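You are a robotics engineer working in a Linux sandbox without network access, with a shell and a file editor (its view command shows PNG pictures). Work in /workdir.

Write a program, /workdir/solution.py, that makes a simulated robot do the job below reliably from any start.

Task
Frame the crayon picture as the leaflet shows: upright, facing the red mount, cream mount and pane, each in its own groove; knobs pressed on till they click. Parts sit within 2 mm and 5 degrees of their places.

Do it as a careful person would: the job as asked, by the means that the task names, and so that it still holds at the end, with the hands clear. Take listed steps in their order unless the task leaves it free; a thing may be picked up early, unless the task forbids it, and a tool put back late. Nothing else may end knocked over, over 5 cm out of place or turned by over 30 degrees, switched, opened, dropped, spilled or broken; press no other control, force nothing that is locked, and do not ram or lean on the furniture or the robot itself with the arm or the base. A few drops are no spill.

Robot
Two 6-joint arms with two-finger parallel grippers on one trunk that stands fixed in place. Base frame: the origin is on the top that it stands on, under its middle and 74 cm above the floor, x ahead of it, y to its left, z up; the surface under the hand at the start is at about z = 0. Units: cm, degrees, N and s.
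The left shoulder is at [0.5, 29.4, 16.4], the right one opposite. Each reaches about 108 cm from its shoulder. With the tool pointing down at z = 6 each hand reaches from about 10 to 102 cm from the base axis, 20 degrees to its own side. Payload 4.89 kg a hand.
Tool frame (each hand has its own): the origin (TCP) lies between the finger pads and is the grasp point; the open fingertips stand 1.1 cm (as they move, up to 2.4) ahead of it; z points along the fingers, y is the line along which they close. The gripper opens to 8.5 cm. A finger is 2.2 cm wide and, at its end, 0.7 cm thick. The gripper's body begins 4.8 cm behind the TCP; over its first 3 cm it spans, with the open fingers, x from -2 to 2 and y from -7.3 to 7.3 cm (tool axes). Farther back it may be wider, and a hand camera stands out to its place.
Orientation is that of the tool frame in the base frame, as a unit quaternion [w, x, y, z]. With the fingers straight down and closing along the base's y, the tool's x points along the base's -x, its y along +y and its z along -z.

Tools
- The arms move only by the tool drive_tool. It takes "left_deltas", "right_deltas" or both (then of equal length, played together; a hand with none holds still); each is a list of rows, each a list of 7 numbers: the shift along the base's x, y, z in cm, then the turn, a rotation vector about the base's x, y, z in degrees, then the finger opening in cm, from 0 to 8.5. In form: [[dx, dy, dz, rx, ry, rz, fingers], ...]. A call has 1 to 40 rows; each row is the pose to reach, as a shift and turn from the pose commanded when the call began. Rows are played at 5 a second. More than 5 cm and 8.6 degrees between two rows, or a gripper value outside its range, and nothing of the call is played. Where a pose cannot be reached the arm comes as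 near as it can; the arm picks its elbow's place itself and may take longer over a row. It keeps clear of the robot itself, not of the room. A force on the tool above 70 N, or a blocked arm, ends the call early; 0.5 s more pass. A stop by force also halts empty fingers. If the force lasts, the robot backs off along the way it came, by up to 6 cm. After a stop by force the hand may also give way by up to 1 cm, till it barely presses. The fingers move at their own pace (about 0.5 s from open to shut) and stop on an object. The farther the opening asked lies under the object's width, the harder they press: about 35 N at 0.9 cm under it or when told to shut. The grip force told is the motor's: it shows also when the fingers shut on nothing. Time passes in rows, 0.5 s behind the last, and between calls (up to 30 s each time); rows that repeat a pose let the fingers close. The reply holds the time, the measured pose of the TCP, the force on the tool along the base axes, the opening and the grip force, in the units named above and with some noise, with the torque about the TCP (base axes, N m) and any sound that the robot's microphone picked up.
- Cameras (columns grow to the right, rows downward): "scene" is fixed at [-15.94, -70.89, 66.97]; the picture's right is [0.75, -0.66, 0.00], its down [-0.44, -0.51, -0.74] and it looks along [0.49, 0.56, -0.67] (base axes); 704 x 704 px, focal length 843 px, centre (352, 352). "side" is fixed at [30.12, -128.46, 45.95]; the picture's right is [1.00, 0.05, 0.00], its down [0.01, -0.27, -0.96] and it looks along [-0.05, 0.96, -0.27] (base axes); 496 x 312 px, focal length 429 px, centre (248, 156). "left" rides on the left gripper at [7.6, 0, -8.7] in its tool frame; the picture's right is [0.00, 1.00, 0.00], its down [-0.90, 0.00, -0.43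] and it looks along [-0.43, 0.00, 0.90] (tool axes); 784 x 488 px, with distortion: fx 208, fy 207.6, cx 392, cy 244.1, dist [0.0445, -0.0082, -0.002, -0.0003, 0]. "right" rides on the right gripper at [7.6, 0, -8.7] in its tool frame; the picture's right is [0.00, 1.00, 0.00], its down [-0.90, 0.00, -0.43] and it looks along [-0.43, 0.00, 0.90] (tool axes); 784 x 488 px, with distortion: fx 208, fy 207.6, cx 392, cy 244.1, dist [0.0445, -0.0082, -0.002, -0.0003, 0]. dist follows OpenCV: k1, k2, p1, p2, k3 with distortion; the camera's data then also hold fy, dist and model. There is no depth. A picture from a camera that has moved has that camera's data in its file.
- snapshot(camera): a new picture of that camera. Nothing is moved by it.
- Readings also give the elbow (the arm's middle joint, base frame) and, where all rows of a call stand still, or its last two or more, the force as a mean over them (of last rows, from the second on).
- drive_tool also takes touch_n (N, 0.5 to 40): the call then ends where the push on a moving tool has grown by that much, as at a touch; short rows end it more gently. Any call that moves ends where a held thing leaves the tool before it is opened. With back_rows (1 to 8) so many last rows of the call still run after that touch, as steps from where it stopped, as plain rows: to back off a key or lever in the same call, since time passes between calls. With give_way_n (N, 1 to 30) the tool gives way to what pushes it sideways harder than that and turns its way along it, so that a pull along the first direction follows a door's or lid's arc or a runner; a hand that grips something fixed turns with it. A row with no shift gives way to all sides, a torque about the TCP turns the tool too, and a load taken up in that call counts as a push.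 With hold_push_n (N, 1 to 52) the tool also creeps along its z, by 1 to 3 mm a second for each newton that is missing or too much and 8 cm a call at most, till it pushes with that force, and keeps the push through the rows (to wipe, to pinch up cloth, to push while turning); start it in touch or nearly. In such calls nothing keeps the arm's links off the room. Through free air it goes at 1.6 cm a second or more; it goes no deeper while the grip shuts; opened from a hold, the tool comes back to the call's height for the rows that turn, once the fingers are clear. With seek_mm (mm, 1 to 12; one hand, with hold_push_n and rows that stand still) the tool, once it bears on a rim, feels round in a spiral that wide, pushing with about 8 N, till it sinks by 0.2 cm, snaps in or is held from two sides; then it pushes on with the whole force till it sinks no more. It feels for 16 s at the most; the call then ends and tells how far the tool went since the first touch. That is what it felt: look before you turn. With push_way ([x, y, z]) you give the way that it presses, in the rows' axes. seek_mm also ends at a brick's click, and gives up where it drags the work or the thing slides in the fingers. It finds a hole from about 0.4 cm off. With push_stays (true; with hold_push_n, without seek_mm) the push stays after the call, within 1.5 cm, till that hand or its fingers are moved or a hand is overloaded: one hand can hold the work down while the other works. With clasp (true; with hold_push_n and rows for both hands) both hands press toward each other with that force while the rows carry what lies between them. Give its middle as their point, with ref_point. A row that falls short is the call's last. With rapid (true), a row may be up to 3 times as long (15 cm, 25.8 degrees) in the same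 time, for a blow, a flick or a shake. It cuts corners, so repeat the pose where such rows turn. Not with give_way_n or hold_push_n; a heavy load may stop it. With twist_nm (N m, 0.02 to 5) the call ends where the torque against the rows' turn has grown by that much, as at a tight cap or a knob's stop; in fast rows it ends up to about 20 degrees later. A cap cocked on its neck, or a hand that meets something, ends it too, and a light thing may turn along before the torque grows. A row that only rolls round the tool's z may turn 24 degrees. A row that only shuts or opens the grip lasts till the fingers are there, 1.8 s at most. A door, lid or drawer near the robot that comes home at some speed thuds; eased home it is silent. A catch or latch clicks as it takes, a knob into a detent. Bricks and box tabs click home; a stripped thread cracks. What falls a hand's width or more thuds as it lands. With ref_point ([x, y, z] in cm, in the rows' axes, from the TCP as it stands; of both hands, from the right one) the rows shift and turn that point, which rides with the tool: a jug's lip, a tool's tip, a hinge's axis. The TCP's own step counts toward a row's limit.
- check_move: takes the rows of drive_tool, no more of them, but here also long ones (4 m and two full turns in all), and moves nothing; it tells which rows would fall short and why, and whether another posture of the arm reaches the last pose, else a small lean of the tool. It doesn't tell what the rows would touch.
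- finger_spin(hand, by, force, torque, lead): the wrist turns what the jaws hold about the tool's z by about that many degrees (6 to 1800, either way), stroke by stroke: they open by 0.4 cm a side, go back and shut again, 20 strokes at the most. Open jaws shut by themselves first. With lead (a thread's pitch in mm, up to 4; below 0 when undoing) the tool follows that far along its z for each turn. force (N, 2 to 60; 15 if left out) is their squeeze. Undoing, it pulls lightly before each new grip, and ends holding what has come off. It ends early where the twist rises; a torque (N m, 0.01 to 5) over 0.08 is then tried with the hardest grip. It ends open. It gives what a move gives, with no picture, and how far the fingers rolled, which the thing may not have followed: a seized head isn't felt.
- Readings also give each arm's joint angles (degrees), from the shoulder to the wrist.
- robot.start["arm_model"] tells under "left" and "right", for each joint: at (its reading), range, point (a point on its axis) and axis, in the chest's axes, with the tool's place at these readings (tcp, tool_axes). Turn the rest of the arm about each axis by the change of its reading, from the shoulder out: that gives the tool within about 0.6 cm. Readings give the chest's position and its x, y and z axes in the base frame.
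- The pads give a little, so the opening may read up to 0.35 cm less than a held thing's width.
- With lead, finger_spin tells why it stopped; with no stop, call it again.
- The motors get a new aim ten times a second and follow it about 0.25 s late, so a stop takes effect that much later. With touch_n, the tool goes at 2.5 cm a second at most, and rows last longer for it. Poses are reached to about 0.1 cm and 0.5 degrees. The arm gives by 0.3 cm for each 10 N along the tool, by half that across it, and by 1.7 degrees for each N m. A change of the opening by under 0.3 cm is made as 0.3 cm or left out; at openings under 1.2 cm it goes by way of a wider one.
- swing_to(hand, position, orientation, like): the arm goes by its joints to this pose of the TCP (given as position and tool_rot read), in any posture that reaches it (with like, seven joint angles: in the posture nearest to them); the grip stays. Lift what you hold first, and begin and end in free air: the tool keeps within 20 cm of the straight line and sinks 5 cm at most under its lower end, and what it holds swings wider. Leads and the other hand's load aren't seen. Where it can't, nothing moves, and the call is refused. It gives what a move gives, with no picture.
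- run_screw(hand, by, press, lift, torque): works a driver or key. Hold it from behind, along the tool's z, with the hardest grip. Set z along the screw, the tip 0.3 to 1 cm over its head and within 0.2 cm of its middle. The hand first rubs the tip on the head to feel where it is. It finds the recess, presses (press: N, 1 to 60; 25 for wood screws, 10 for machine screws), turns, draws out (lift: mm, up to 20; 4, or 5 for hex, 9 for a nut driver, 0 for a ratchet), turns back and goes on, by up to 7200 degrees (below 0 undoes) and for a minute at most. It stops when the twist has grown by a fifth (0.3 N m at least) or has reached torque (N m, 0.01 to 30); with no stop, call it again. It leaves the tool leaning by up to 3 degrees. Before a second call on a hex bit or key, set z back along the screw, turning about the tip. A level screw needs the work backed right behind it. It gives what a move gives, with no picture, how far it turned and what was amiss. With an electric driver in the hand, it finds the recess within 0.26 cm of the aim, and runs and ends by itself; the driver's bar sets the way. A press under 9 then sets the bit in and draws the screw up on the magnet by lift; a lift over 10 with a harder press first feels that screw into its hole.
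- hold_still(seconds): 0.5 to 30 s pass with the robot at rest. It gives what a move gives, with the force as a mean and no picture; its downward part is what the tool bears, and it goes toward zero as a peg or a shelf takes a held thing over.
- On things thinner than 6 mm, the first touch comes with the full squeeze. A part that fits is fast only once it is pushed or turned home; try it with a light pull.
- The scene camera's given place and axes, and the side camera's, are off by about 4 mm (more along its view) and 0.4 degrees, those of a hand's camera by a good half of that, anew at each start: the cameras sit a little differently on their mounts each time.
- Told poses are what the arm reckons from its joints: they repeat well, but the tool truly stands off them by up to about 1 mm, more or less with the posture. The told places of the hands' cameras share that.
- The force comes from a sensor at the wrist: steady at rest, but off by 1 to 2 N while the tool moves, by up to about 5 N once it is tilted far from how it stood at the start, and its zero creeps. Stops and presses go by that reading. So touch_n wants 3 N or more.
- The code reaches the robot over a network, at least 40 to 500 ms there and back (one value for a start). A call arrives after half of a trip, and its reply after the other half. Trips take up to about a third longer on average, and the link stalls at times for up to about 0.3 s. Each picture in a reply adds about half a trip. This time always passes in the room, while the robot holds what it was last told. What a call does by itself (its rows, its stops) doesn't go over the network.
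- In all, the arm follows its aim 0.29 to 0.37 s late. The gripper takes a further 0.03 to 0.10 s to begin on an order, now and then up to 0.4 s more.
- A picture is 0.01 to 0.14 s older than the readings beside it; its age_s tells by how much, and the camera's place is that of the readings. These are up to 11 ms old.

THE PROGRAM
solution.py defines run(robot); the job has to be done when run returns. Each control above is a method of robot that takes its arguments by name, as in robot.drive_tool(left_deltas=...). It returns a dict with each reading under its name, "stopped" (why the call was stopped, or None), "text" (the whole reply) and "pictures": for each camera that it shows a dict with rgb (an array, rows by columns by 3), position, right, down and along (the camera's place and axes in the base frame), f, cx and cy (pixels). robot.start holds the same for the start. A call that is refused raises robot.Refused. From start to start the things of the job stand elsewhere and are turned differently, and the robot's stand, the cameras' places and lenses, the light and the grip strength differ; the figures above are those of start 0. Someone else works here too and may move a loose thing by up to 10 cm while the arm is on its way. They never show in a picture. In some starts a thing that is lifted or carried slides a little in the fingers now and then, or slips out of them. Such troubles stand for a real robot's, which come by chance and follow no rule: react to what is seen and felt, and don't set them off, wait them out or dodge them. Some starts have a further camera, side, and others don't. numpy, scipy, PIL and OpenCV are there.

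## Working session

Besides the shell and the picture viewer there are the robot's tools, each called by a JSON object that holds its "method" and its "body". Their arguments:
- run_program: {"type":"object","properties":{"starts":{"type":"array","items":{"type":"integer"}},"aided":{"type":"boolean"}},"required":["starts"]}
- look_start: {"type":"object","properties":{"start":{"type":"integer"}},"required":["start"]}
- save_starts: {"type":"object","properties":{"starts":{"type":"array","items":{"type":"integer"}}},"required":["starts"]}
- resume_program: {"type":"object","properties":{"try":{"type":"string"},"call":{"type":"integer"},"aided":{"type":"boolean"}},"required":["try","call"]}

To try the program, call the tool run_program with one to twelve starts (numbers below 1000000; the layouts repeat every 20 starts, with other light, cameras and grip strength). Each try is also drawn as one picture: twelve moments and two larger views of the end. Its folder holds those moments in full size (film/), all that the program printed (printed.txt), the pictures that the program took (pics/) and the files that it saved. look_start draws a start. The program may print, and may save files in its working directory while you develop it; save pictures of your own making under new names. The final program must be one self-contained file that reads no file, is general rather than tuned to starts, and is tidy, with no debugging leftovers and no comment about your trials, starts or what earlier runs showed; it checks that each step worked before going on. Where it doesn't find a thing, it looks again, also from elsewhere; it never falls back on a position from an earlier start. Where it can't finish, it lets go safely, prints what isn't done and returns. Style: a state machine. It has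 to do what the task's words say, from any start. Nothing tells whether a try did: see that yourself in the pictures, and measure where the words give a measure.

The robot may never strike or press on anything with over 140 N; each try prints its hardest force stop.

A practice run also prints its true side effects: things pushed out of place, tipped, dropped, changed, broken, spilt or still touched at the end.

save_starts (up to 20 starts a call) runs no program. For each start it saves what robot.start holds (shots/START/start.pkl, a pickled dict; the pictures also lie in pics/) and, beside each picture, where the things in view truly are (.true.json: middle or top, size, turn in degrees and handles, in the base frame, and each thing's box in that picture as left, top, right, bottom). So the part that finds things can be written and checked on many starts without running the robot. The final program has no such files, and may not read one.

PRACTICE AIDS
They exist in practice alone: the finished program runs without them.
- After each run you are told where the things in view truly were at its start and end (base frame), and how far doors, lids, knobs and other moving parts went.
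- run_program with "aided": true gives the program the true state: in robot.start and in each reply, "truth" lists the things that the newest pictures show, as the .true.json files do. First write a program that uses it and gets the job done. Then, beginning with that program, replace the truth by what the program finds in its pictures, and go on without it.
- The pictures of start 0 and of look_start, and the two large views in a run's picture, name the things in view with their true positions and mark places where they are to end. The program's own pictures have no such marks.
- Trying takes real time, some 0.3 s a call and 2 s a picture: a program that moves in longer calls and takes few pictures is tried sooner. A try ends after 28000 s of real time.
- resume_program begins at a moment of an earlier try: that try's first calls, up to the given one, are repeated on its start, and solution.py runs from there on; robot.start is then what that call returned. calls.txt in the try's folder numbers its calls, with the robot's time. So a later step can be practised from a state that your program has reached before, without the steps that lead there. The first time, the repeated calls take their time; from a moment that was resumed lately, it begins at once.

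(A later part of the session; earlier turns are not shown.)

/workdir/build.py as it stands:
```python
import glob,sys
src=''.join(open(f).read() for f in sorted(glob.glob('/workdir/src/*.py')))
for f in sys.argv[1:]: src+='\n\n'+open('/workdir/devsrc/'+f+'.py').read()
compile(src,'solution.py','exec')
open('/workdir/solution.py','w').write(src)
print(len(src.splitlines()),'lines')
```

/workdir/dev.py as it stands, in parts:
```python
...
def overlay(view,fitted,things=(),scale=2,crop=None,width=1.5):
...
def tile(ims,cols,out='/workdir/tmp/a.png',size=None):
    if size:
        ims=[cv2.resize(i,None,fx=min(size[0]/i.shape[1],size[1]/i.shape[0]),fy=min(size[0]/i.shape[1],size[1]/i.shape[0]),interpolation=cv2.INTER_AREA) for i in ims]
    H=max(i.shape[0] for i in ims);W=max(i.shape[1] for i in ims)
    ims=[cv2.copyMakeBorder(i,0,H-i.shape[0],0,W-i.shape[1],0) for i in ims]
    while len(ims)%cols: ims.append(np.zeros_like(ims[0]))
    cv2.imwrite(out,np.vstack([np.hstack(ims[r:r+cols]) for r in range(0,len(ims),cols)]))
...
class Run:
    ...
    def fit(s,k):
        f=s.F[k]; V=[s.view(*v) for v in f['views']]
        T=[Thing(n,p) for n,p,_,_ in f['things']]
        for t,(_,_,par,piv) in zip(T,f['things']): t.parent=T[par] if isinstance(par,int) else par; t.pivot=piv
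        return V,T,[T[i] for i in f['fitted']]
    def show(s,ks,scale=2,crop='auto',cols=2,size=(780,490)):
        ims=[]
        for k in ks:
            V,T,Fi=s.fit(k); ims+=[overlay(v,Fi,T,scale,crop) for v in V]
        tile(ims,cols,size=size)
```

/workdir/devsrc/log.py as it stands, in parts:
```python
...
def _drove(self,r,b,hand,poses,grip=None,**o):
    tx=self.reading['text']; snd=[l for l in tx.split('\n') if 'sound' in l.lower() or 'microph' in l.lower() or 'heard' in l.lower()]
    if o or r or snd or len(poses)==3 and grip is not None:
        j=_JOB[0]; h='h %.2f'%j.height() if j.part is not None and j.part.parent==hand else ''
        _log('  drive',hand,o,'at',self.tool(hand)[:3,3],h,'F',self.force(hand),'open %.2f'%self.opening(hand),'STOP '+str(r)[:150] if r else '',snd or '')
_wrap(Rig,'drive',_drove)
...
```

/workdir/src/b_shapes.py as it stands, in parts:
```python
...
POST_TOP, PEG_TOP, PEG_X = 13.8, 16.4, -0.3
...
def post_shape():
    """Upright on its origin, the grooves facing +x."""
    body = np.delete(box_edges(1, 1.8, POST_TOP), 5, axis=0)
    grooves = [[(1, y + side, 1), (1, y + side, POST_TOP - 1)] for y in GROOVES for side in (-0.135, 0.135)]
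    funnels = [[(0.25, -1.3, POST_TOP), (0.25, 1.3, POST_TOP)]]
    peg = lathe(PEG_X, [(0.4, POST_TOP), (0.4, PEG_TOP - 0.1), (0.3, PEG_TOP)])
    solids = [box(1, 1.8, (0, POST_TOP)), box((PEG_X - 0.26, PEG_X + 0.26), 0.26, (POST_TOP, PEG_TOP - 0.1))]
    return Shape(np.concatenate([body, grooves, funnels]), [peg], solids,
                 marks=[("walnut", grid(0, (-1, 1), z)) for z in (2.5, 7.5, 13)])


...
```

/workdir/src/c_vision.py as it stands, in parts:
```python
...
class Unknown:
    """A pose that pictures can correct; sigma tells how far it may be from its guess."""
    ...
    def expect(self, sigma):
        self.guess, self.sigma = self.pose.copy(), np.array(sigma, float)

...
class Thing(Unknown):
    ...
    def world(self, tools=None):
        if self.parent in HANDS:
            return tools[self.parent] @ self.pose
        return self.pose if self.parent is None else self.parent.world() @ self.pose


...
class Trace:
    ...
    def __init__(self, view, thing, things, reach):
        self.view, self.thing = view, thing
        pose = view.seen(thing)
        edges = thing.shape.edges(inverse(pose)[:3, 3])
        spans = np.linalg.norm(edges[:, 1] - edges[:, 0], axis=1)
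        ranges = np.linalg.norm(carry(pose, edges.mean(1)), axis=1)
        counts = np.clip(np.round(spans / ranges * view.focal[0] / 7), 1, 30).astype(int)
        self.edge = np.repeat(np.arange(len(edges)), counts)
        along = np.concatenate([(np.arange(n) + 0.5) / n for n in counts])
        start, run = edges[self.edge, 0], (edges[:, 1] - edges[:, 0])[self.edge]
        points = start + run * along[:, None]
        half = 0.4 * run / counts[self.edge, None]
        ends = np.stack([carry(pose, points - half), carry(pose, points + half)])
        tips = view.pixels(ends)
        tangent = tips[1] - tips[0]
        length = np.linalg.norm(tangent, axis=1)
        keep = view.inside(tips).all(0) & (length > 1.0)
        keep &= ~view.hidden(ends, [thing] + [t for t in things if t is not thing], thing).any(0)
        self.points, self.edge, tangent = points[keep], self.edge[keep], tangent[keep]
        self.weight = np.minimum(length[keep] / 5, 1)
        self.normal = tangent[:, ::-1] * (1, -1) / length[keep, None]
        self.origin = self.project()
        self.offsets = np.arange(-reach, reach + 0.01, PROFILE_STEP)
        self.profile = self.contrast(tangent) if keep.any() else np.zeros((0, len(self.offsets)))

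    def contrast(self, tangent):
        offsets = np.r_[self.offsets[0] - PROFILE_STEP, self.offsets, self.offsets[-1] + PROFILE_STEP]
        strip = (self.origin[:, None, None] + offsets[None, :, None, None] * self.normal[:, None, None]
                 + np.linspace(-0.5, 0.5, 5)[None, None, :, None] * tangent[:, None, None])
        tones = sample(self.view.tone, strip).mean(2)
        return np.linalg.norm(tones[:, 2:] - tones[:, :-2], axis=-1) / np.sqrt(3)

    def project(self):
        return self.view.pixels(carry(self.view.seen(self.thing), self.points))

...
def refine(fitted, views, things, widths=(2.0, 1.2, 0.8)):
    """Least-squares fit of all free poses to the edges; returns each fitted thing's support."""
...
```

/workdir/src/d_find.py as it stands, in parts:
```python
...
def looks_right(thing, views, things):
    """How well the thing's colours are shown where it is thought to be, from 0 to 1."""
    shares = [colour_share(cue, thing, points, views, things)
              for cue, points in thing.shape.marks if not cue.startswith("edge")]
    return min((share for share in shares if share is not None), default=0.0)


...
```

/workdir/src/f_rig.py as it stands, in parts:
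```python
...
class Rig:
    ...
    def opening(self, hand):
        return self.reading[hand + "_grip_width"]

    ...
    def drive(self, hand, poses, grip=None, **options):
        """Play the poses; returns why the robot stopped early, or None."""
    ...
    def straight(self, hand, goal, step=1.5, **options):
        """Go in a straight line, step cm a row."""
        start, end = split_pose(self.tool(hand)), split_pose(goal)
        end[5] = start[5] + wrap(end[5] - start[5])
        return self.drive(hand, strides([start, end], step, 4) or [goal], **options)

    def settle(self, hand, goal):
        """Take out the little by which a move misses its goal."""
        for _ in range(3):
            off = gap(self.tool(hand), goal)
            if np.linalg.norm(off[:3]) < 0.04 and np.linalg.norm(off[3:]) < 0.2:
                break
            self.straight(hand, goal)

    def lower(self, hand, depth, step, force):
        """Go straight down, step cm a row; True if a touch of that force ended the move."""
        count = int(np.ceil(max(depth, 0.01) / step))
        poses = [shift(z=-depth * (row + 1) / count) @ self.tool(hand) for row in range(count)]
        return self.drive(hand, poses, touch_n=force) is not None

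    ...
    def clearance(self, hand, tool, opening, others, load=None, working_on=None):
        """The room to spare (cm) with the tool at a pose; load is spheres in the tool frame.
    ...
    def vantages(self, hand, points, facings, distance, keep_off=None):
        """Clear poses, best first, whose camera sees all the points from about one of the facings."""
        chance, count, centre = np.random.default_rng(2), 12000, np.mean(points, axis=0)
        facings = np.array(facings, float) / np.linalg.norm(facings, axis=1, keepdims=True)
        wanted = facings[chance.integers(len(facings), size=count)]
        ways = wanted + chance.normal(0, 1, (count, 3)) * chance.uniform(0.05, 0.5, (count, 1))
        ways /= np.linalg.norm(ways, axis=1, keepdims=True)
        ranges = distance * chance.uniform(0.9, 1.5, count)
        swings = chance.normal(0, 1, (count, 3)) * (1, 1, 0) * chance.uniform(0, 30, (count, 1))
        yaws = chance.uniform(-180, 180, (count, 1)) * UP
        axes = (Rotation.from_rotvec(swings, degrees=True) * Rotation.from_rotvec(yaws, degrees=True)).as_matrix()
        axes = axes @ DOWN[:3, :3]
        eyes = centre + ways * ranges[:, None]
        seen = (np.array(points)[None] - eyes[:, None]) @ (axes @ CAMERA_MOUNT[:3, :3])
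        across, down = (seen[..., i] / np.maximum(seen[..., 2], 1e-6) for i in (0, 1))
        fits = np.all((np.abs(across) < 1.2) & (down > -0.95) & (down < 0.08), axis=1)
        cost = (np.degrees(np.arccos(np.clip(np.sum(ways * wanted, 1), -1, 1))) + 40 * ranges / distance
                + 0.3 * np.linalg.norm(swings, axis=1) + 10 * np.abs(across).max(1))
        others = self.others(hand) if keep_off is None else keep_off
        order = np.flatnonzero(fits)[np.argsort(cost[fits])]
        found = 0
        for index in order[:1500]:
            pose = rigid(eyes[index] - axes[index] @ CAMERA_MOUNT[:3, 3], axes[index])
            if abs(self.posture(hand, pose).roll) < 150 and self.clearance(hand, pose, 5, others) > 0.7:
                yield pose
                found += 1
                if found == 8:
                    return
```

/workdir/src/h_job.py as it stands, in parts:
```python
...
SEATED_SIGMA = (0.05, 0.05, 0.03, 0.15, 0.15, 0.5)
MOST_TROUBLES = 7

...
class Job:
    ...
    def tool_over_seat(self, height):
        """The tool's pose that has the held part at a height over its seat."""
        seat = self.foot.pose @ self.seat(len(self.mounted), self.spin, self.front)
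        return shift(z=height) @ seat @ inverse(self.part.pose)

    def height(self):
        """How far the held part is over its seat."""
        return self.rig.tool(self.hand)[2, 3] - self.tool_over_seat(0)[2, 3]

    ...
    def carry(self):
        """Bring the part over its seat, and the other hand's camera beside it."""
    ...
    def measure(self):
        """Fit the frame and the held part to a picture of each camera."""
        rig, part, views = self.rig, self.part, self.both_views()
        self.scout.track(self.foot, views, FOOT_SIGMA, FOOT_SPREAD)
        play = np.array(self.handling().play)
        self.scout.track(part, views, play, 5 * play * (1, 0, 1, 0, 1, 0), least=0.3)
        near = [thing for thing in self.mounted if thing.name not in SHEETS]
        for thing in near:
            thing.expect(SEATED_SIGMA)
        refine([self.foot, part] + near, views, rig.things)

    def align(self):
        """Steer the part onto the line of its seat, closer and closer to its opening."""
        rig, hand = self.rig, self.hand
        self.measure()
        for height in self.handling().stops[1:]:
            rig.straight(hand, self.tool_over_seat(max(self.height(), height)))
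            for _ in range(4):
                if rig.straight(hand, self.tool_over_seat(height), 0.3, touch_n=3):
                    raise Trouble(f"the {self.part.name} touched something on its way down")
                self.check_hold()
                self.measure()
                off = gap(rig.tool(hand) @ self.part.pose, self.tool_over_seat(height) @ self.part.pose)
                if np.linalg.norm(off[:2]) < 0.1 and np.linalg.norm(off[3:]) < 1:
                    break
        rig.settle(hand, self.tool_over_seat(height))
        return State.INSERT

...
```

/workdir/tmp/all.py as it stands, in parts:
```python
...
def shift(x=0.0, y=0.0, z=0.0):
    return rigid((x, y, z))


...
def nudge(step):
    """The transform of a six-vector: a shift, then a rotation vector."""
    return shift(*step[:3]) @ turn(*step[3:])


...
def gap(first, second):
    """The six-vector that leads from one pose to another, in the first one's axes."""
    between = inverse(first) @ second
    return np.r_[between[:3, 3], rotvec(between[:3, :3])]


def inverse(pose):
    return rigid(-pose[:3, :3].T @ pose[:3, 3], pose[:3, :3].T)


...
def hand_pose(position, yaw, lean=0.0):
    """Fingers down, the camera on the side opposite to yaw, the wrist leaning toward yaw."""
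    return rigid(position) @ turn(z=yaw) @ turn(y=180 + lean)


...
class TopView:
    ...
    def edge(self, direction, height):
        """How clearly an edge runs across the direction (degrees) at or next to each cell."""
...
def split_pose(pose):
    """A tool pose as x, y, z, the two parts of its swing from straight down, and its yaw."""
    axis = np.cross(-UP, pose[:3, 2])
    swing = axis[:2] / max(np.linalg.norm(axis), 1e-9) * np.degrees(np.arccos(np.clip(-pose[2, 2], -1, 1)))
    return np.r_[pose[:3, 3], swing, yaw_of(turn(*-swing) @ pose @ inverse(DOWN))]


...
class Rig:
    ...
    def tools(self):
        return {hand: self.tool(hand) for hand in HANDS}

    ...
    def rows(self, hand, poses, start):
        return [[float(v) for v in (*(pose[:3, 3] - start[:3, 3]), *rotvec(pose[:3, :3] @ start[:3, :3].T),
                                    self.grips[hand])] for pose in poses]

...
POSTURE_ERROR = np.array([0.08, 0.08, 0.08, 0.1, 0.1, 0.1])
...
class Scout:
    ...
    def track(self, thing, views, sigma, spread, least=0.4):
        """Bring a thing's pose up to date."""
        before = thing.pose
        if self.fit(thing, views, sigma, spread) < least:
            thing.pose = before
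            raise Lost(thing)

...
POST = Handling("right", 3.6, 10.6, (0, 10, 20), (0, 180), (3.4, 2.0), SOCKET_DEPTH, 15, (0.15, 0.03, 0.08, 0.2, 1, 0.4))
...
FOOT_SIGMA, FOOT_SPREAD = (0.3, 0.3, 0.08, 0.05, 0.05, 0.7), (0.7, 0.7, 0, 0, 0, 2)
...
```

View /workdir/tmp/a.png

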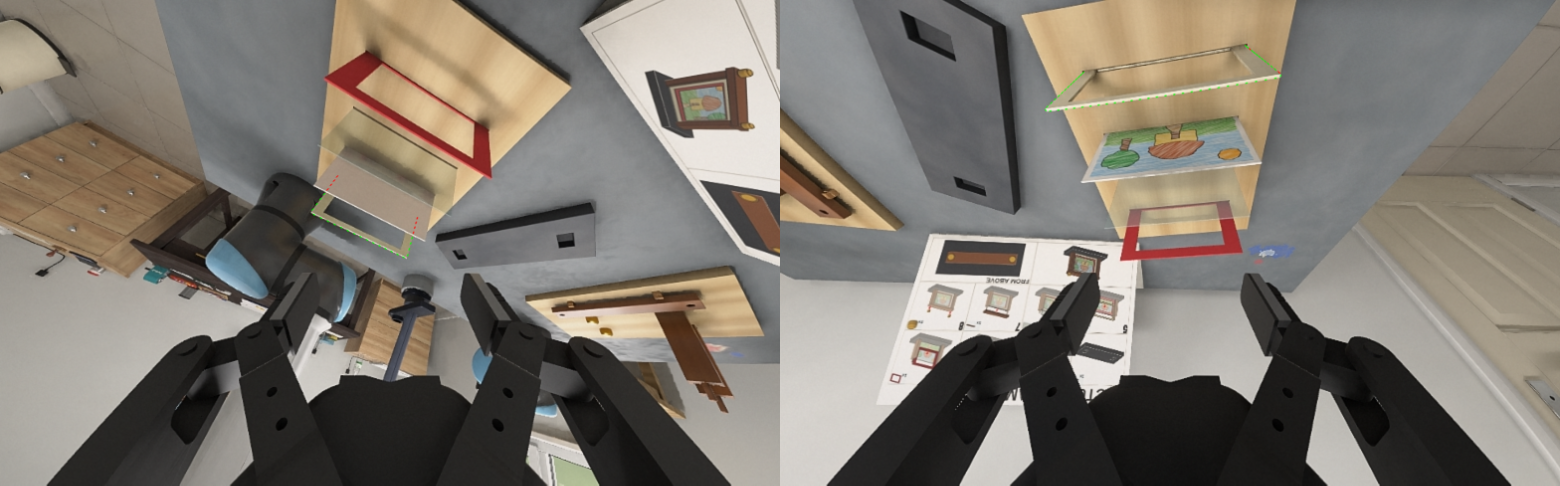

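```bash
cd /workdir; sed -i 's/if share is not None), default=0.0)/if share is not None), default=1.0)/' src/d_find.py; python3 build.py log
```

```text
1493 lines
```

{"method": "run_program", "body": {"starts": [21], "aided": true}}

```text
start 21: the program ran to its end; ended at 142 s after 69 calls; force stops 0; side effects: frame post0 is still touched; picture: runs/008_start21/film.png
truly, at the start (base frame, cm): slate frame foot middle [31.3, 2.1, 1.3], turned -24.0 degrees; grooved frame post middle [40.8, -33.3, 8.8], turned -95.0 degrees; grooved frame post middle [40.2, -40.8, 8.8], turned -95.0 degrees; frame top rail middle [35.4, -25.9, 3.3], turned -5.0 degrees; mounted crayon picture middle [30.1, 28.8, 6.7], turned -81.0 degrees; red window mount middle [42.4, 30.7, 6.6], turned -81.0 degrees; cream window mount middle [24.0, 27.8, 6.6], turned -81.0 degrees; acrylic pane middle [36.2, 29.7, 6.6], turned -81.0 degrees; brass frame knob middle [28.9, -32.3, 2.7], turned -95.0 degrees; brass frame knob middle [28.2, -39.8, 2.7], turned -95.0 degrees; picture frame leaflet middle [62.6, 1.7, 13.3], turned -91.0 degrees; sheet board middle [34.1, 29.4, 0.9], turned -81.0 degrees; frame parts board middle [34.8, -33.8, 1.6], turned -95.0 degrees
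truly, at the end (base frame, cm): slate frame foot middle [31.3, 2.1, 1.3], turned -24.0 degrees; grooved frame post middle [45.9, -33.0, 35.2], turned -180.0 degrees; grooved frame post middle [40.2, -40.8, 8.8], turned -95.0 degrees; frame top rail middle [35.4, -25.9, 3.3], turned -5.0 degrees; mounted crayon picture middle [30.1, 28.8, 6.7], turned -81.0 degrees; red window mount middle [42.4, 30.7, 6.6], turned -81.0 degrees; cream window mount middle [24.0, 27.8, 6.6], turned -81.0 degrees; acrylic pane middle [36.2, 29.7, 6.6], turned -81.0 degrees; brass frame knob middle [28.9, -32.3, 2.7], turned -95.0 degrees; brass frame knob middle [28.2, -39.8, 2.7], turned -95.0 degrees; frame parts board middle [34.8, -33.8, 1.6], turned -95.0 degrees; sheet board middle [34.1, 29.4, 0.9], turned -81.0 degrees
insert: the post did not go in
mounted 0
```

```bash
cd /workdir; tail -n +8 runs/008_start21/log.txt; tail -n 30 runs/008_start21/texts.txt | cut -c1-900 | tail -22; python3 - <<'E'
exec(open('dev.py').read())
r=Run('008_start21'); r.show([len(r.F)-4,len(r.F)-1],3,'auto')
E
```

```text
  69.2 == IDENTIFY   call 32 cpu 12
  81.5   fit#2 board [12, 13] 0.80 moved [-0.08 -0.1   0.    0.    0.   -0.05]
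  81.5   fit#3 pane [12, 13] 0.80 moved [ 0.01 -0.01  0.01 -2.8  -0.   -0.  ]
  81.5   fit#4 pane [12, 13] 0.89 moved [ 0.03  0.02  0.   -1.99  0.    0.  ]
  81.5   fit#5 pane [12, 13] 0.66 moved [ 0.02  0.06 -0.02 -1.3  -0.   -0.03]
  81.5   fit#6 pane [12, 13] 0.89 moved [ 0.01 -0.16 -0.04 -4.   -0.   -0.05]
  81.5   sheets [('cream mount', [0.0, -10.5, 179.9]), ('picture', [0.0, -4.3, -180.0]), ('pane', [0.0, 2.0, 180.0]), ('red mount', [0.0, 7.9, 179.8])]
  81.5 == PLAN   call 37 cpu 12
  81.5   plan right post grasp [  0.   -0.   12.9   0.    0.  180. ] spin 0 front 1
  81.5 == APPROACH post right call 37 cpu 13
  88.6   fit#7 board [14] 0.92 moved [-0.12  0.03  0.    0.    0.    0.01]
  88.6   fit#8 post [14] 0.86 moved [ 0.    0.03  0.   -0.07 -0.04 -0.38]
  95.0   drive right {'touch_n': 5} at [ 40.73 -33.33  13.47]  F [ 0.  -0.2  0. ] open 6.00  
  97.0 == GRASP post right call 44 cpu 13
  98.9   drive right {} at [ 40.84 -33.33  13.56]  F [ 0.  -0.1 -0.1] open 4.12  
 100.7   drive right {} at [ 40.83 -33.33  13.57]  F [0.  0.1 0.3] open 3.60  
 103.2   drive right {'touch_n': 15} at [ 40.87 -33.33  15.54] h 1.64 F [ 0.1  0.  -1.1] open 3.60  
 105.1 == CARRY post right call 48 cpu 13
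 114.0 == ALIGN post right call 50 cpu 13
 114.0   fit#10 foot [16, 17] 0.87 moved [ 0.02 -0.02  0.03 -0.01 -0.    0.03]
 114.0   fit#11 post [16, 17] 0.85 moved [ 0.01  0.   -0.01 -0.07  0.36  1.13]
 114.0   joint#12 [16, 17] foot 0.86 [-0.01  0.    0.   -0.01 -0.   -0.03] | post 0.82 [ 0.01  0.    0.   -0.01 -0.19  0.05] off [-0.11 -0.05 -0.03 -0.04  0.43  0.08]
 119.2   drive right {'touch_n': 3} at [39.57 -1.46 15.97] h 2.03 F [ 0.2  0.  -0.5] open 3.60  
 119.2   fit#13 foot [18, 19] 0.85 moved [ 0.03 -0.01  0.04 -0.01 -0.    0.02]
 119.2   fit#14 post [18, 19] 0.82 moved [-0.01 -0.01  0.01 -0.09  0.15  1.32]
 119.2   joint#15 [18, 19] foot 0.84 [-0.12 -0.   -0.02  0.   -0.   -0.04] | post 0.80 [ 0.02  0.    0.   -0.01 -0.21 -0.05] off [-0.15 -0.09 -0.09 -0.06  0.37  0.13]
 122.0   drive right {'touch_n': 3} at [39.55 -1.57 15.93] h 1.99 F [-0.2  0.2 -0.6] open 3.60  
 122.0   fit#16 foot [20, 21] 0.86 moved [ 0.15  0.01  0.01 -0.01 -0.    0.07]
 122.0   fit#17 post [20, 21] 0.79 moved [ 0.02 -0.01  0.06 -0.04  0.25  1.11]
 122.0   joint#18 [20, 21] foot 0.84 [-0.08 -0.   -0.02  0.   -0.   -0.03] | post 0.78 [ 0.03 -0.    0.03 -0.02 -0.26  0.16] off [-0.11 -0.07 -0.06 -0.05  0.39  0.1 ]
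 124.6   drive right {'touch_n': 3} at [39.74 -1.6  15.88] h 2.03 F [ 0.3  0.2 -0.4] open 3.60  
 124.6   fit#19 foot [22, 23] 0.87 moved [ 0.08 -0.    0.   -0.01  0.    0.03]
 124.6   fit#20 post [22, 23] 0.71 moved [-0.09 -0.   -0.08  0.08  0.61  0.05]
 124.6   joint#21 [22, 23] foot 0.87 [ 0.01 -0.   -0.01  0.01 -0.    0.01] | post 0.69 [ 0.   -0.    0.02  0.02  0.04  0.04] off [ 0.02  0.02 -0.13 -0.    0.21  0.  ]
 127.5   drive right {'touch_n': 3} at [39.46 -1.5  15.85] h 1.94 F [ 0.5 -0.1 -0.5] open 3.60  
 127.5   fit#22 foot [24, 25] 0.86 moved [-0.05  0.   -0.01 -0.   -0.   -0.01]
 127.5   fit#23 post [24, 25] 0.71 moved [-0.01 -0.   -0.07  0.01 -0.33  0.05]
 127.5   joint#24 [24, 25] foot 0.86 [ 0.01 -0.   -0.    0.01  0.   -0.02] | post 0.72 [-0.04 -0.01 -0.03  0.04 -0.14  0.52] off [ 0.04 -0.   -0.18 -0.04  0.12  0.09]
 130.7 == INSERT post right call 66 cpu 17
 133.6   drive right {'touch_n': 5} at [39.5  -1.53 15.56] h 1.56 F [ 0.2 -0.5  0.8] open 3.60 STOP stopped in row 11 (right hand): the force on the tool changed by as much as was asked; the commanded pose now lies on the row's line, as far along as  
 133.6 !! TROUBLE the post did not go in
 133.6 == RECOVER post right call 67 cpu 17
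 133.6 == RETIRE post right call 67 cpu 17
chest position: [-0.01, -0.01, 16.39]
chest axes: [[1.0, 0.0, 0.0], [0.0, 1.0, 0.0], [0.0, 0.0, 1.0]]
69 drive_tool {} time_s: 142.0
left_position: [46.01, 33.02, 40.04]
left_tool_rot: [-0.002, 0.001, 1.0, 0.002]
left_ft_force: [-0.5, -0.5, -0.7]
left_wrist_torque: [0.07, -0.1, -0.02]
left_grip_width: 8.52
left_grasp_force: 0.1
left_joint angles: [-6.3, -13.3, 0.0, 93.8, 80.3, 90.2, -6.4]
left_elbow: [-3.7, 40.19, 57.81]
right_position: [45.95, -32.99, 39.97]
right_tool_rot: [0.002, 0.002, 1.0, 0.0]
right_ft_force: [0.2, -0.1, -0.8]
right_wrist_torque: [0.02, 0.07, -0.01]
right_grip_width: 3.6
right_grasp_force: 24.7
right_joint angles: [-6.4, -13.7, 0.0, 94.2, 80.7, 90.0, -6.2]
right_elbow: [-3.9, -40.19, 57.67]
right joints allow a turn about the tool's z of: [180.0, -160.0]
chest position: [-0.01, -0.01, 16.39]
chest axes: [[1.0, 0.0, 0.0], [0.0, 1.0, 0.0], [0.0, 0.0, 1.0]]
```

View /workdir/tmp/a.png

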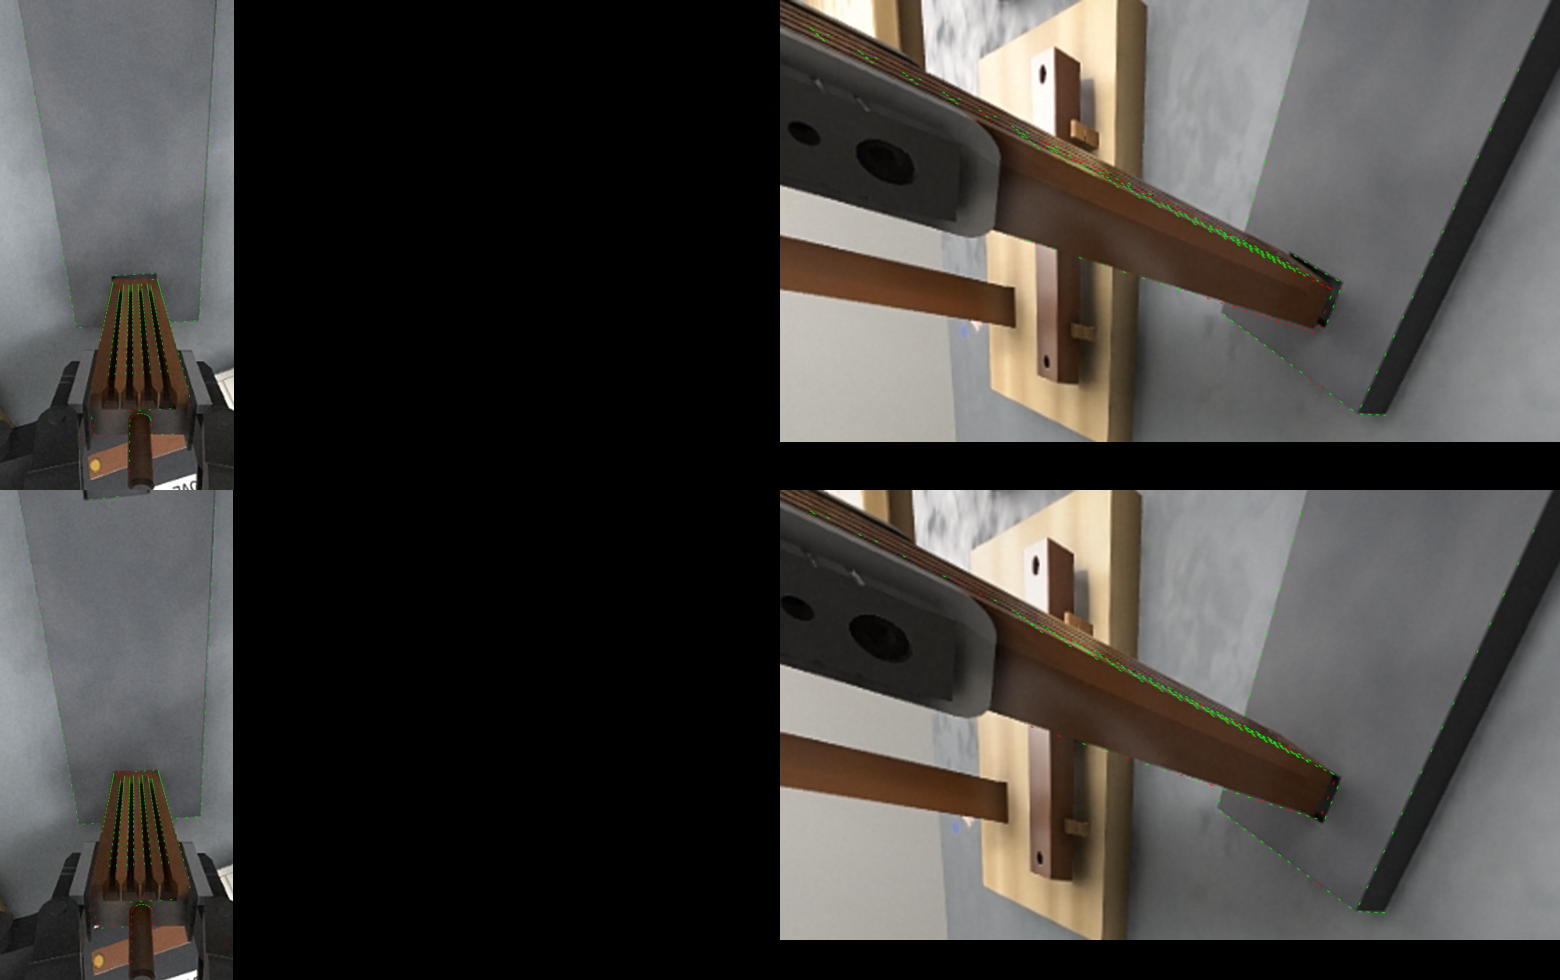

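```bash
cd /workdir; python3 - <<'E'
exec(open('dev.py').read())
r=Run('008_start21')
V,T,Fi=r.fit(12)
post=Fi[1]
ims=[overlay(V[0],[],T,5,(320,170,465,365)),overlay(V[0],Fi,T,5,(320,170,465,365))]
tile(ims,2)
tile([V[1].rgb[...,::-1].astype(np.uint8), cv2.imread('runs/008_start21/film/'+sorted(os.listdir('runs/008_start21/film'))[-4])],2,out='tmp/b.png')
print(post.pose, V[1].tools['left'],split_pose(V[1].tools['left']))
E
ls runs/008_start21/film
```

```text
[[ 1.    -0.021  0.003 -0.023]
 [-0.021 -1.    -0.001  0.01 ]
 [ 0.003  0.001 -1.    12.911]
 [ 0.     0.     0.     1.   ]] [[-0.954 -0.114 -0.278 48.74 ]
 [ 0.053  0.846 -0.53   7.67 ]
 [ 0.296 -0.52  -0.801  7.55 ]
 [ 0.     0.     0.     1.   ]] [ 48.74    7.67    7.55  -32.542  17.083   1.955]
00_0s.png
01_13s.png
02_24s.png
03_40s.png
04_55s.png
05_69s.png
06_75s.png
07_89s.png
08_101s.png
09_117s.png
10_134s.png
11_142s.png
```

View /workdir/tmp/a.png

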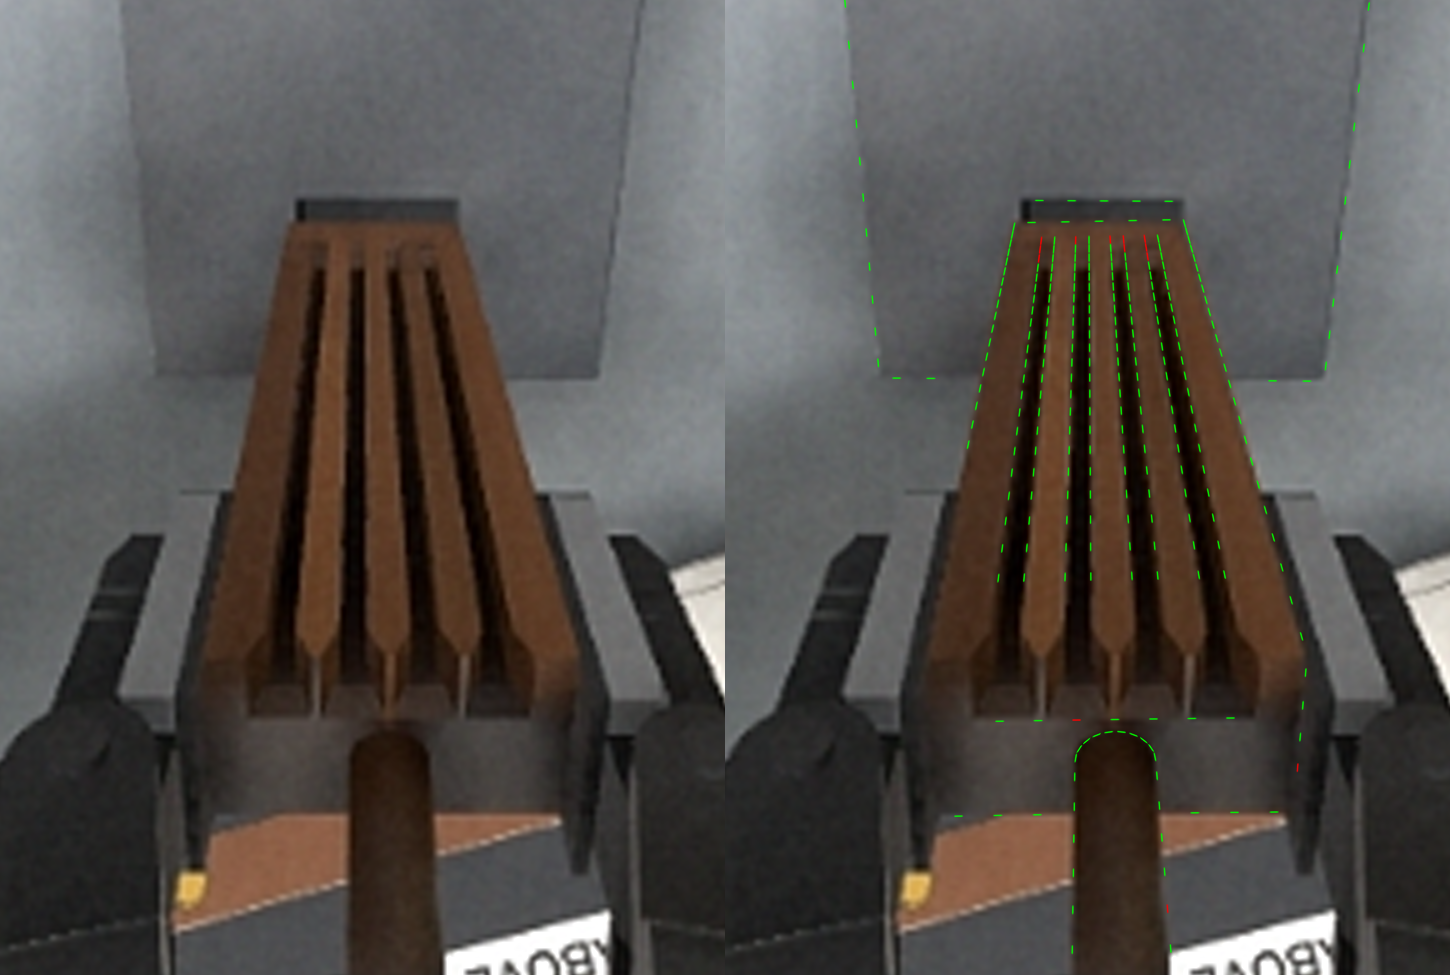

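View /workdir/tmp/b.png

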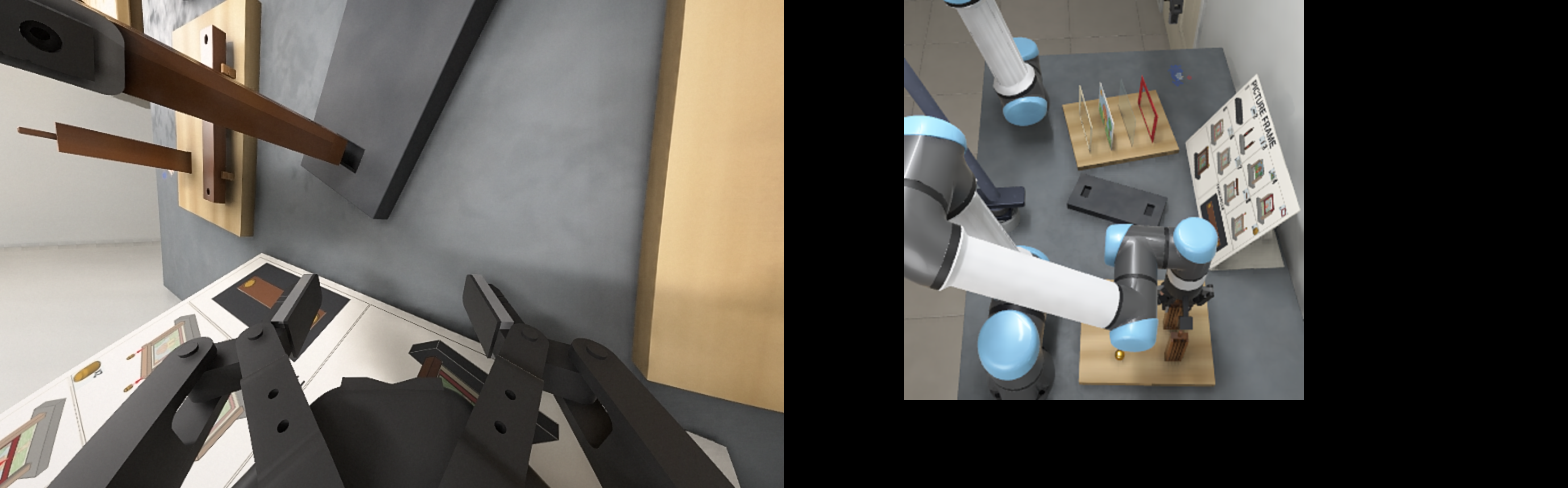

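```bash
cd /workdir; python3 - <<'E'
p='src/c_vision.py'; s=open(p).read()
s=s.replace('''        self.weight = np.minimum(length[keep] / 5, 1)
        self.normal = tangent[:, ::-1] * (1, -1) / length[keep, None]
        self.origin = self.project()
''','''        self.normal = tangent[:, ::-1] * (1, -1) / length[keep, None]
        self.origin = self.project()
        self.weight = np.minimum(length[keep] / 5, 1) / self.crowding(length[keep]) ** 2
''')
s=s.replace('''    def contrast(self, tangent):
''','''    def crowding(self, lengths):
        """For each sample, about how many edges run too close beside it to be told apart."""
        between = self.origin[None] - self.origin[:, None]
        across = np.abs(np.einsum("ijk,ik->ij", between, self.normal))
        beside = (np.linalg.norm(between, axis=-1) < np.hypot(across, 0.63 * lengths[None])) & (self.edge[None] != self.edge[:, None])
        return 1 + np.sum(beside * (np.abs(self.normal @ self.normal.T) > 0.9) * np.clip(3.2 - across, 0, 1), axis=1)

    def contrast(self, tangent):
''')
open(p,'w').write(s)
p='src/b_shapes.py'; s=open(p).read()
s=s.replace("[(1, y + side, 1), (1, y + side, POST_TOP - 1)]","[(1, y + side, 2.5), (1, y + side, POST_TOP - 0.6)]")
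open(p,'w').write(s)
E
cat > t4.py <<'E'
exec(open('dev.py').read())
r=Run('008_start21')
for k in (12,15,18,21,24):
    V,T,Fi=r.fit(k)
    foot,post=Fi
    nominal=inverse(hand_pose((0,0,12.9),180))
    post.pose=nominal.copy()
    V[1].offset=Unknown(np.eye(4),2*POSTURE_ERROR)
    foot.expect(FOOT_SIGMA); post.expect(POST.play)
    refine([foot],V,T)
    s=refine(Fi,V,T,(3,2,1.2,.8))
    seat=foot.pose@shift(-9,0,1)
    print(k,np.round(s,2),gap(nominal@post.pivot,post.pose@post.pivot),'off',gap(np.eye(4),V[1].offset.pose),'foot',foot.pose[:3,3],'rel',gap(seat,post.world(V[0].tools)))
tile([overlay(v,Fi,T,4,'auto') for v in V],2,size=(900,700))
E
python3 t4.py
```

```text
12 [0.87 0.87] [-0.001  0.015 -0.024  0.014  0.133  0.104] off [-0.046  0.01  -0.101  0.069  0.179 -0.026] foot [31.315  2.107  0.027] rel [ 0.098  0.139  3.331  0.338 -0.049  0.342]
15 [0.85 0.85] [-0.005  0.016 -0.035  0.011 -0.071  0.063] off [-0.03  -0.011 -0.132  0.047  0.159 -0.024] foot [31.342  2.099  0.056] rel [ 0.128 -0.06   1.982 -0.119 -0.425 -1.121]
18 [0.86 0.84] [ 0.001  0.016 -0.025  0.007  0.11   0.061] off [-0.025  0.005 -0.086  0.057  0.199 -0.05 ] foot [31.288  2.116  0.039] rel [-0.025  0.176  1.968  0.459 -0.053 -2.248]
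21 [0.86 0.85] [ 0.001  0.016 -0.026  0.02   0.049  0.055] off [-0.041  0.012 -0.082  0.042  0.185 -0.063] foot [31.311  2.108  0.019] rel [-0.137  0.025  1.937 -0.004 -0.286 -3.641]
24 [0.86 0.86] [ 0.     0.016 -0.032  0.008  0.028  0.057] off [-0.029  0.004 -0.105  0.031  0.17  -0.041] foot [31.316  2.104  0.027] rel [ 0.283  0.077  1.895  0.166 -0.802 -4.137]
```

```bash
cd /workdir; python3 - <<'E'
p='src/f_rig.py'; s=open(p).read()
i=s.index('    def settle('); j=s.index('    def lower(')
s=s[:i]+'''    def settle(self, hand, goal, point=(0, 0, 0)):
        """Take out the little by which a move misses its goal, at a point given in the tool frame."""
        for _ in range(6):
            tool = self.tool(hand)
            miss = carry(goal, point) - carry(tool, point)
            if np.linalg.norm(gap(tool, goal)[3:]) > 0.6:
                self.straight(hand, goal)
            elif np.linalg.norm(miss * (1, 1, 0.3)) > 0.03:
                self.drive(hand, [shift(*miss) @ tool])
            else:
                break

'''+s[j:]
open(p,'w').write(s)
p='src/h_job.py'; s=open(p).read()
s=s.replace('''        self.scout.track(part, views, play, 5 * play * (1, 0, 1, 0, 1, 0), least=0.3)
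''','''        meant = inverse(self.grasp_on_part) @ part.pivot
        part.pose = meant @ nudge(gap(meant, part.pose @ part.pivot) * SLIDES) @ inverse(part.pivot)
        self.scout.track(part, views, play, 5 * play * SLIDES, least=0.3)
''')
s=s.replace('''MOST_TROUBLES = 7''','''SLIDES = np.array([1, 0, 1, 0, 1, 0])
MOST_TROUBLES = 7''')
s=s.replace("rig.settle(hand, self.tool_over_seat(height))","rig.settle(hand, self.tool_over_seat(height), self.part.pose[:3, 3])")
s=s.replace("np.linalg.norm(off[:2]) < 0.1 and","np.linalg.norm(off[:2]) < 0.25 and")
open(p,'w').write(s)
p='src/f_rig.py'; s=open(p).read()
s=s.replace("self.clearance(hand, pose, 5, others) > 0.7","self.clearance(hand, pose, self.opening(hand), others) > 1.5")
open(p,'w').write(s)
p='devsrc/log.py'; s=open(p).read()
s=s.replace('''    if o or r or snd or len(poses)==3 and grip is not None:
        j=_JOB[0]; h='h %.2f'%j.height() if j.part is not None and j.part.parent==hand else \'\'''','''    if o or r or snd or len(poses) in(1,3):
        j=_JOB[0]; h='rel %s'%gap(j.tool_over_seat(0)@j.part.pose,self.tool(hand)@j.part.pose) if j.part is not None and j.part.parent==hand else 'miss %s'%gap(poses[-1],self.tool(hand))''')
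s=s.replace("'at',self.tool(hand)[:3,3],h","h").replace("str(r)[:150]","str(r)[:90]")
open(p,'w').write(s)
E
python3 build.py log
```

```text
1507 lines
```

{"method": "run_program", "body": {"starts": [21], "aided": true}}

```text
start 21: the program ran to its end; ended at 139 s after 66 calls; force stops 0; side effects: frame post0 is still touched; picture: runs/009_start21/film.png
truly, at the start (base frame, cm): slate frame foot middle [31.3, 2.1, 1.3], turned -24.0 degrees; grooved frame post middle [40.8, -33.3, 8.8], turned -95.0 degrees; grooved frame post middle [40.2, -40.8, 8.8], turned -95.0 degrees; frame top rail middle [35.4, -25.9, 3.3], turned -5.0 degrees; mounted crayon picture middle [30.1, 28.8, 6.7], turned -81.0 degrees; red window mount middle [42.4, 30.7, 6.6], turned -81.0 degrees; cream window mount middle [24.0, 27.8, 6.6], turned -81.0 degrees; acrylic pane middle [36.2, 29.7, 6.6], turned -81.0 degrees; brass frame knob middle [28.9, -32.3, 2.7], turned -95.0 degrees; brass frame knob middle [28.2, -39.8, 2.7], turned -95.0 degrees; picture frame leaflet middle [62.6, 1.7, 13.3], turned -91.0 degrees; sheet board middle [34.1, 29.4, 0.9], turned -81.0 degrees; frame parts board middle [34.8, -33.8, 1.6], turned -95.0 degrees
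truly, at the end (base frame, cm): slate frame foot middle [31.3, 2.1, 1.3], turned -24.0 degrees; grooved frame post middle [45.9, -33.1, 35.3], turned -180.0 degrees; grooved frame post middle [40.2, -40.8, 8.8], turned -95.0 degrees; frame top rail middle [35.4, -25.9, 3.3], turned -5.0 degrees; mounted crayon picture middle [30.1, 28.8, 6.7], turned -81.0 degrees; red window mount middle [42.4, 30.7, 6.6], turned -81.0 degrees; cream window mount middle [24.0, 27.8, 6.6], turned -81.0 degrees; acrylic pane middle [36.2, 29.7, 6.6], turned -81.0 degrees; brass frame knob middle [28.9, -32.3, 2.7], turned -95.0 degrees; brass frame knob middle [28.2, -39.8, 2.7], turned -95.0 degrees; frame parts board middle [34.8, -33.8, 1.6], turned -95.0 degrees; sheet board middle [34.1, 29.4, 0.9], turned -81.0 degrees
insert: the post did not go in
mounted 0
```

```bash
cd /workdir; sed -n '/== PLAN/,$p' runs/009_start21/log.txt | cut -c1-260; grep -A18 "^6[0-3] drive" runs/009_start21/texts.txt | grep -E "drive|right_pos|right_tool|right_joint|right_ft|stopped"
```

```text
  81.5 == PLAN   call 38 cpu 11
  81.5   plan right post grasp [  0.   -0.   12.9   0.    0.  180. ] spin 0 front 1
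  81.5 == APPROACH post right call 38 cpu 11
  88.6   fit#7 board [14] 0.91 moved [-0.1   0.05  0.    0.    0.   -0.01]
  88.6   fit#8 post [14] 0.86 moved [-0.03  0.02  0.   -0.11 -0.02  0.12]
  95.2   drive right {'touch_n': 5} miss [-0.02 -0.03  0.07 -0.12  0.4  -0.52] F [ 0.2 -0.2  0.1] open 6.00  
  97.2 == GRASP post right call 45 cpu 12
  99.0   drive right {} miss [-0.   -0.    0.01  0.    0.    0.  ] F [ 0.2 -0.3 -0.1] open 4.12  
 100.9   drive right {} miss [ 0.    0.01 -0.01  0.    0.    0.  ] F [ 0.3 -0.2  0.4] open 3.60  
 103.4   drive right {'touch_n': 15} rel [-13.92  28.57   1.6   -0.1   -0.16 108.28] F [ 0.4 -0.3 -0.8] open 3.60  
 105.2 == CARRY post right call 49 cpu 12
 114.0 == ALIGN post right call 51 cpu 12
 114.0   fit#10 foot [16, 17] 0.84 moved [ 0.03 -0.    0.02 -0.01  0.    0.08]
 114.0   fit#11 post [16, 17] 0.88 moved [ 0.02  0.02 -0.    0.08  0.01  0.15]
 114.0   joint#12 [16, 17] foot 0.83 [-0.02 -0.    0.01  0.   -0.    0.02] | post 0.87 [ 0.01  0.    0.01  0.01 -0.05  0.04] off [-0.06 -0.01 -0.09  0.07  0.16 -0.08]
 119.1   drive right {'touch_n': 3} rel [-0.04  0.01  2.03 -0.01  0.42 -0.44] F [ 0.4  0.  -0.4] open 3.60  
 119.1   fit#13 foot [18, 19] 0.86 moved [-0.01 -0.02  0.02 -0.01 -0.   -0.05]
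 119.1   fit#14 post [18, 19] 0.86 moved [-0.06  0.02 -0.1   0.12 -0.97  0.09]
 119.1   joint#15 [18, 19] foot 0.85 [-0.03 -0.   -0.01  0.   -0.    0.01] | post 0.85 [ 0.01  0.    0.01  0.01  0.   -0.01] off [-0.04 -0.01 -0.11  0.05  0.16 -0.06]
 123.1   drive right {} rel [-0.01 -0.04  1.98 -0.16 -0.12  0.07] F [ 0.2  0.  -0.5] open 3.60  
 124.4   drive right {} rel [-0.   -0.04  1.98 -0.16 -0.12  0.07] F [ 0.2  0.  -0.6] open 3.60  
 125.7   drive right {} rel [-0.06  0.06  2.05 -0.16 -0.12  0.07] F [ 0.6  0.3 -0.6] open 3.60  
 127.0   drive right {} rel [ 0.07  0.    2.04 -0.16 -0.12  0.07] F [ 0.1  0.  -0.9] open 3.60  
 128.2   drive right {} rel [-0.04 -0.03  1.92 -0.16 -0.12  0.07] F [ 0.1  0.  -0.8] open 3.60  
 128.2 == INSERT post right call 63 cpu 14
 131.2   drive right {'touch_n': 5} rel [ 0.03 -0.03  1.37 -0.03 -0.21  0.07] F [-0.7 -0.1  0.6] open 3.60 STOP stopped in row 11 (right hand): the force on the tool changed by as much as was asked; the 
 131.2 !! TROUBLE the post did not go in
 131.2 == RECOVER post right call 64 cpu 14
 131.2 == RETIRE post right call 64 cpu 14
60 drive_tool {} time_s: 124.4
right_position: [39.57, -1.51, 16.0]
right_tool_rot: [0.008, 0.205, 0.979, 0.001]
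right_ft_force: [0.2, 0.0, -0.6]
right_joint angles: [35.9, 8.1, 0.0, 109.8, 118.7, 90.7, 59.6]
61 drive_tool {} time_s: 125.7
right_position: [39.59, -1.62, 16.07]
right_tool_rot: [0.008, 0.205, 0.979, 0.001]
right_ft_force: [0.6, 0.3, -0.6]
right_joint angles: [35.8, 8.0, 0.0, 109.9, 118.6, 90.7, 59.5]
62 drive_tool {} time_s: 127.0
right_position: [39.49, -1.52, 16.06]
right_tool_rot: [0.008, 0.205, 0.979, 0.001]
right_ft_force: [0.1, 0.0, -0.9]
right_joint angles: [36.0, 8.0, 0.0, 109.9, 118.6, 90.7, 59.6]
63 drive_tool {} time_s: 128.2
right_position: [39.6, -1.53, 15.94]
right_tool_rot: [0.008, 0.205, 0.979, 0.001]
right_ft_force: [0.1, 0.0, -0.8]
right_joint angles: [35.9, 8.2, 0.0, 109.9, 118.8, 90.7, 59.6]
```

```bash
cd /workdir; cat > solution.py <<'E'
import numpy as np
def run(robot):
    def go(rows,**k):
        o=robot.drive_tool(right_deltas=[list(r)+[0,0,0,0] for r in rows],**k)
        t=[l for l in o['text'].split('\n') if not l.startswith(('left_','right_','chest','time','right joints'))]
        print(k,rows[-1],o['right_position'],o['right_tool_rot'],o['right_ft_force'],o['right_wrist_torque'],t)
    go([(0,0,0)]*3)
    robot.snapshot(camera='left'); robot.snapshot(camera='right')
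    go([(0,0,-0.05*i) for i in range(1,31)],touch_n=10)
    robot.snapshot(camera='left')
    go([(0,0,-0.05*i) for i in range(1,36)],touch_n=25)
    robot.snapshot(camera='left'); robot.snapshot(camera='right')
    go([(0,0,0.1*i) for i in range(1,6)],touch_n=10)
    go([(0,0,0.5*i) for i in range(1,8)],touch_n=20)
    for i in range(8):
        go([(0,0,0.3*(-1)**i)]*2)
    for i in range(4):
        go([(0,0,0.3*(-1)**i)]*2,touch_n=5)
    for i in range(4):
        go([(0,0,0.1*(-1)**i)]*2)
    for i in range(4):
        go([(0.06,0,0)]*2)
E
```

```text
(no output)
```

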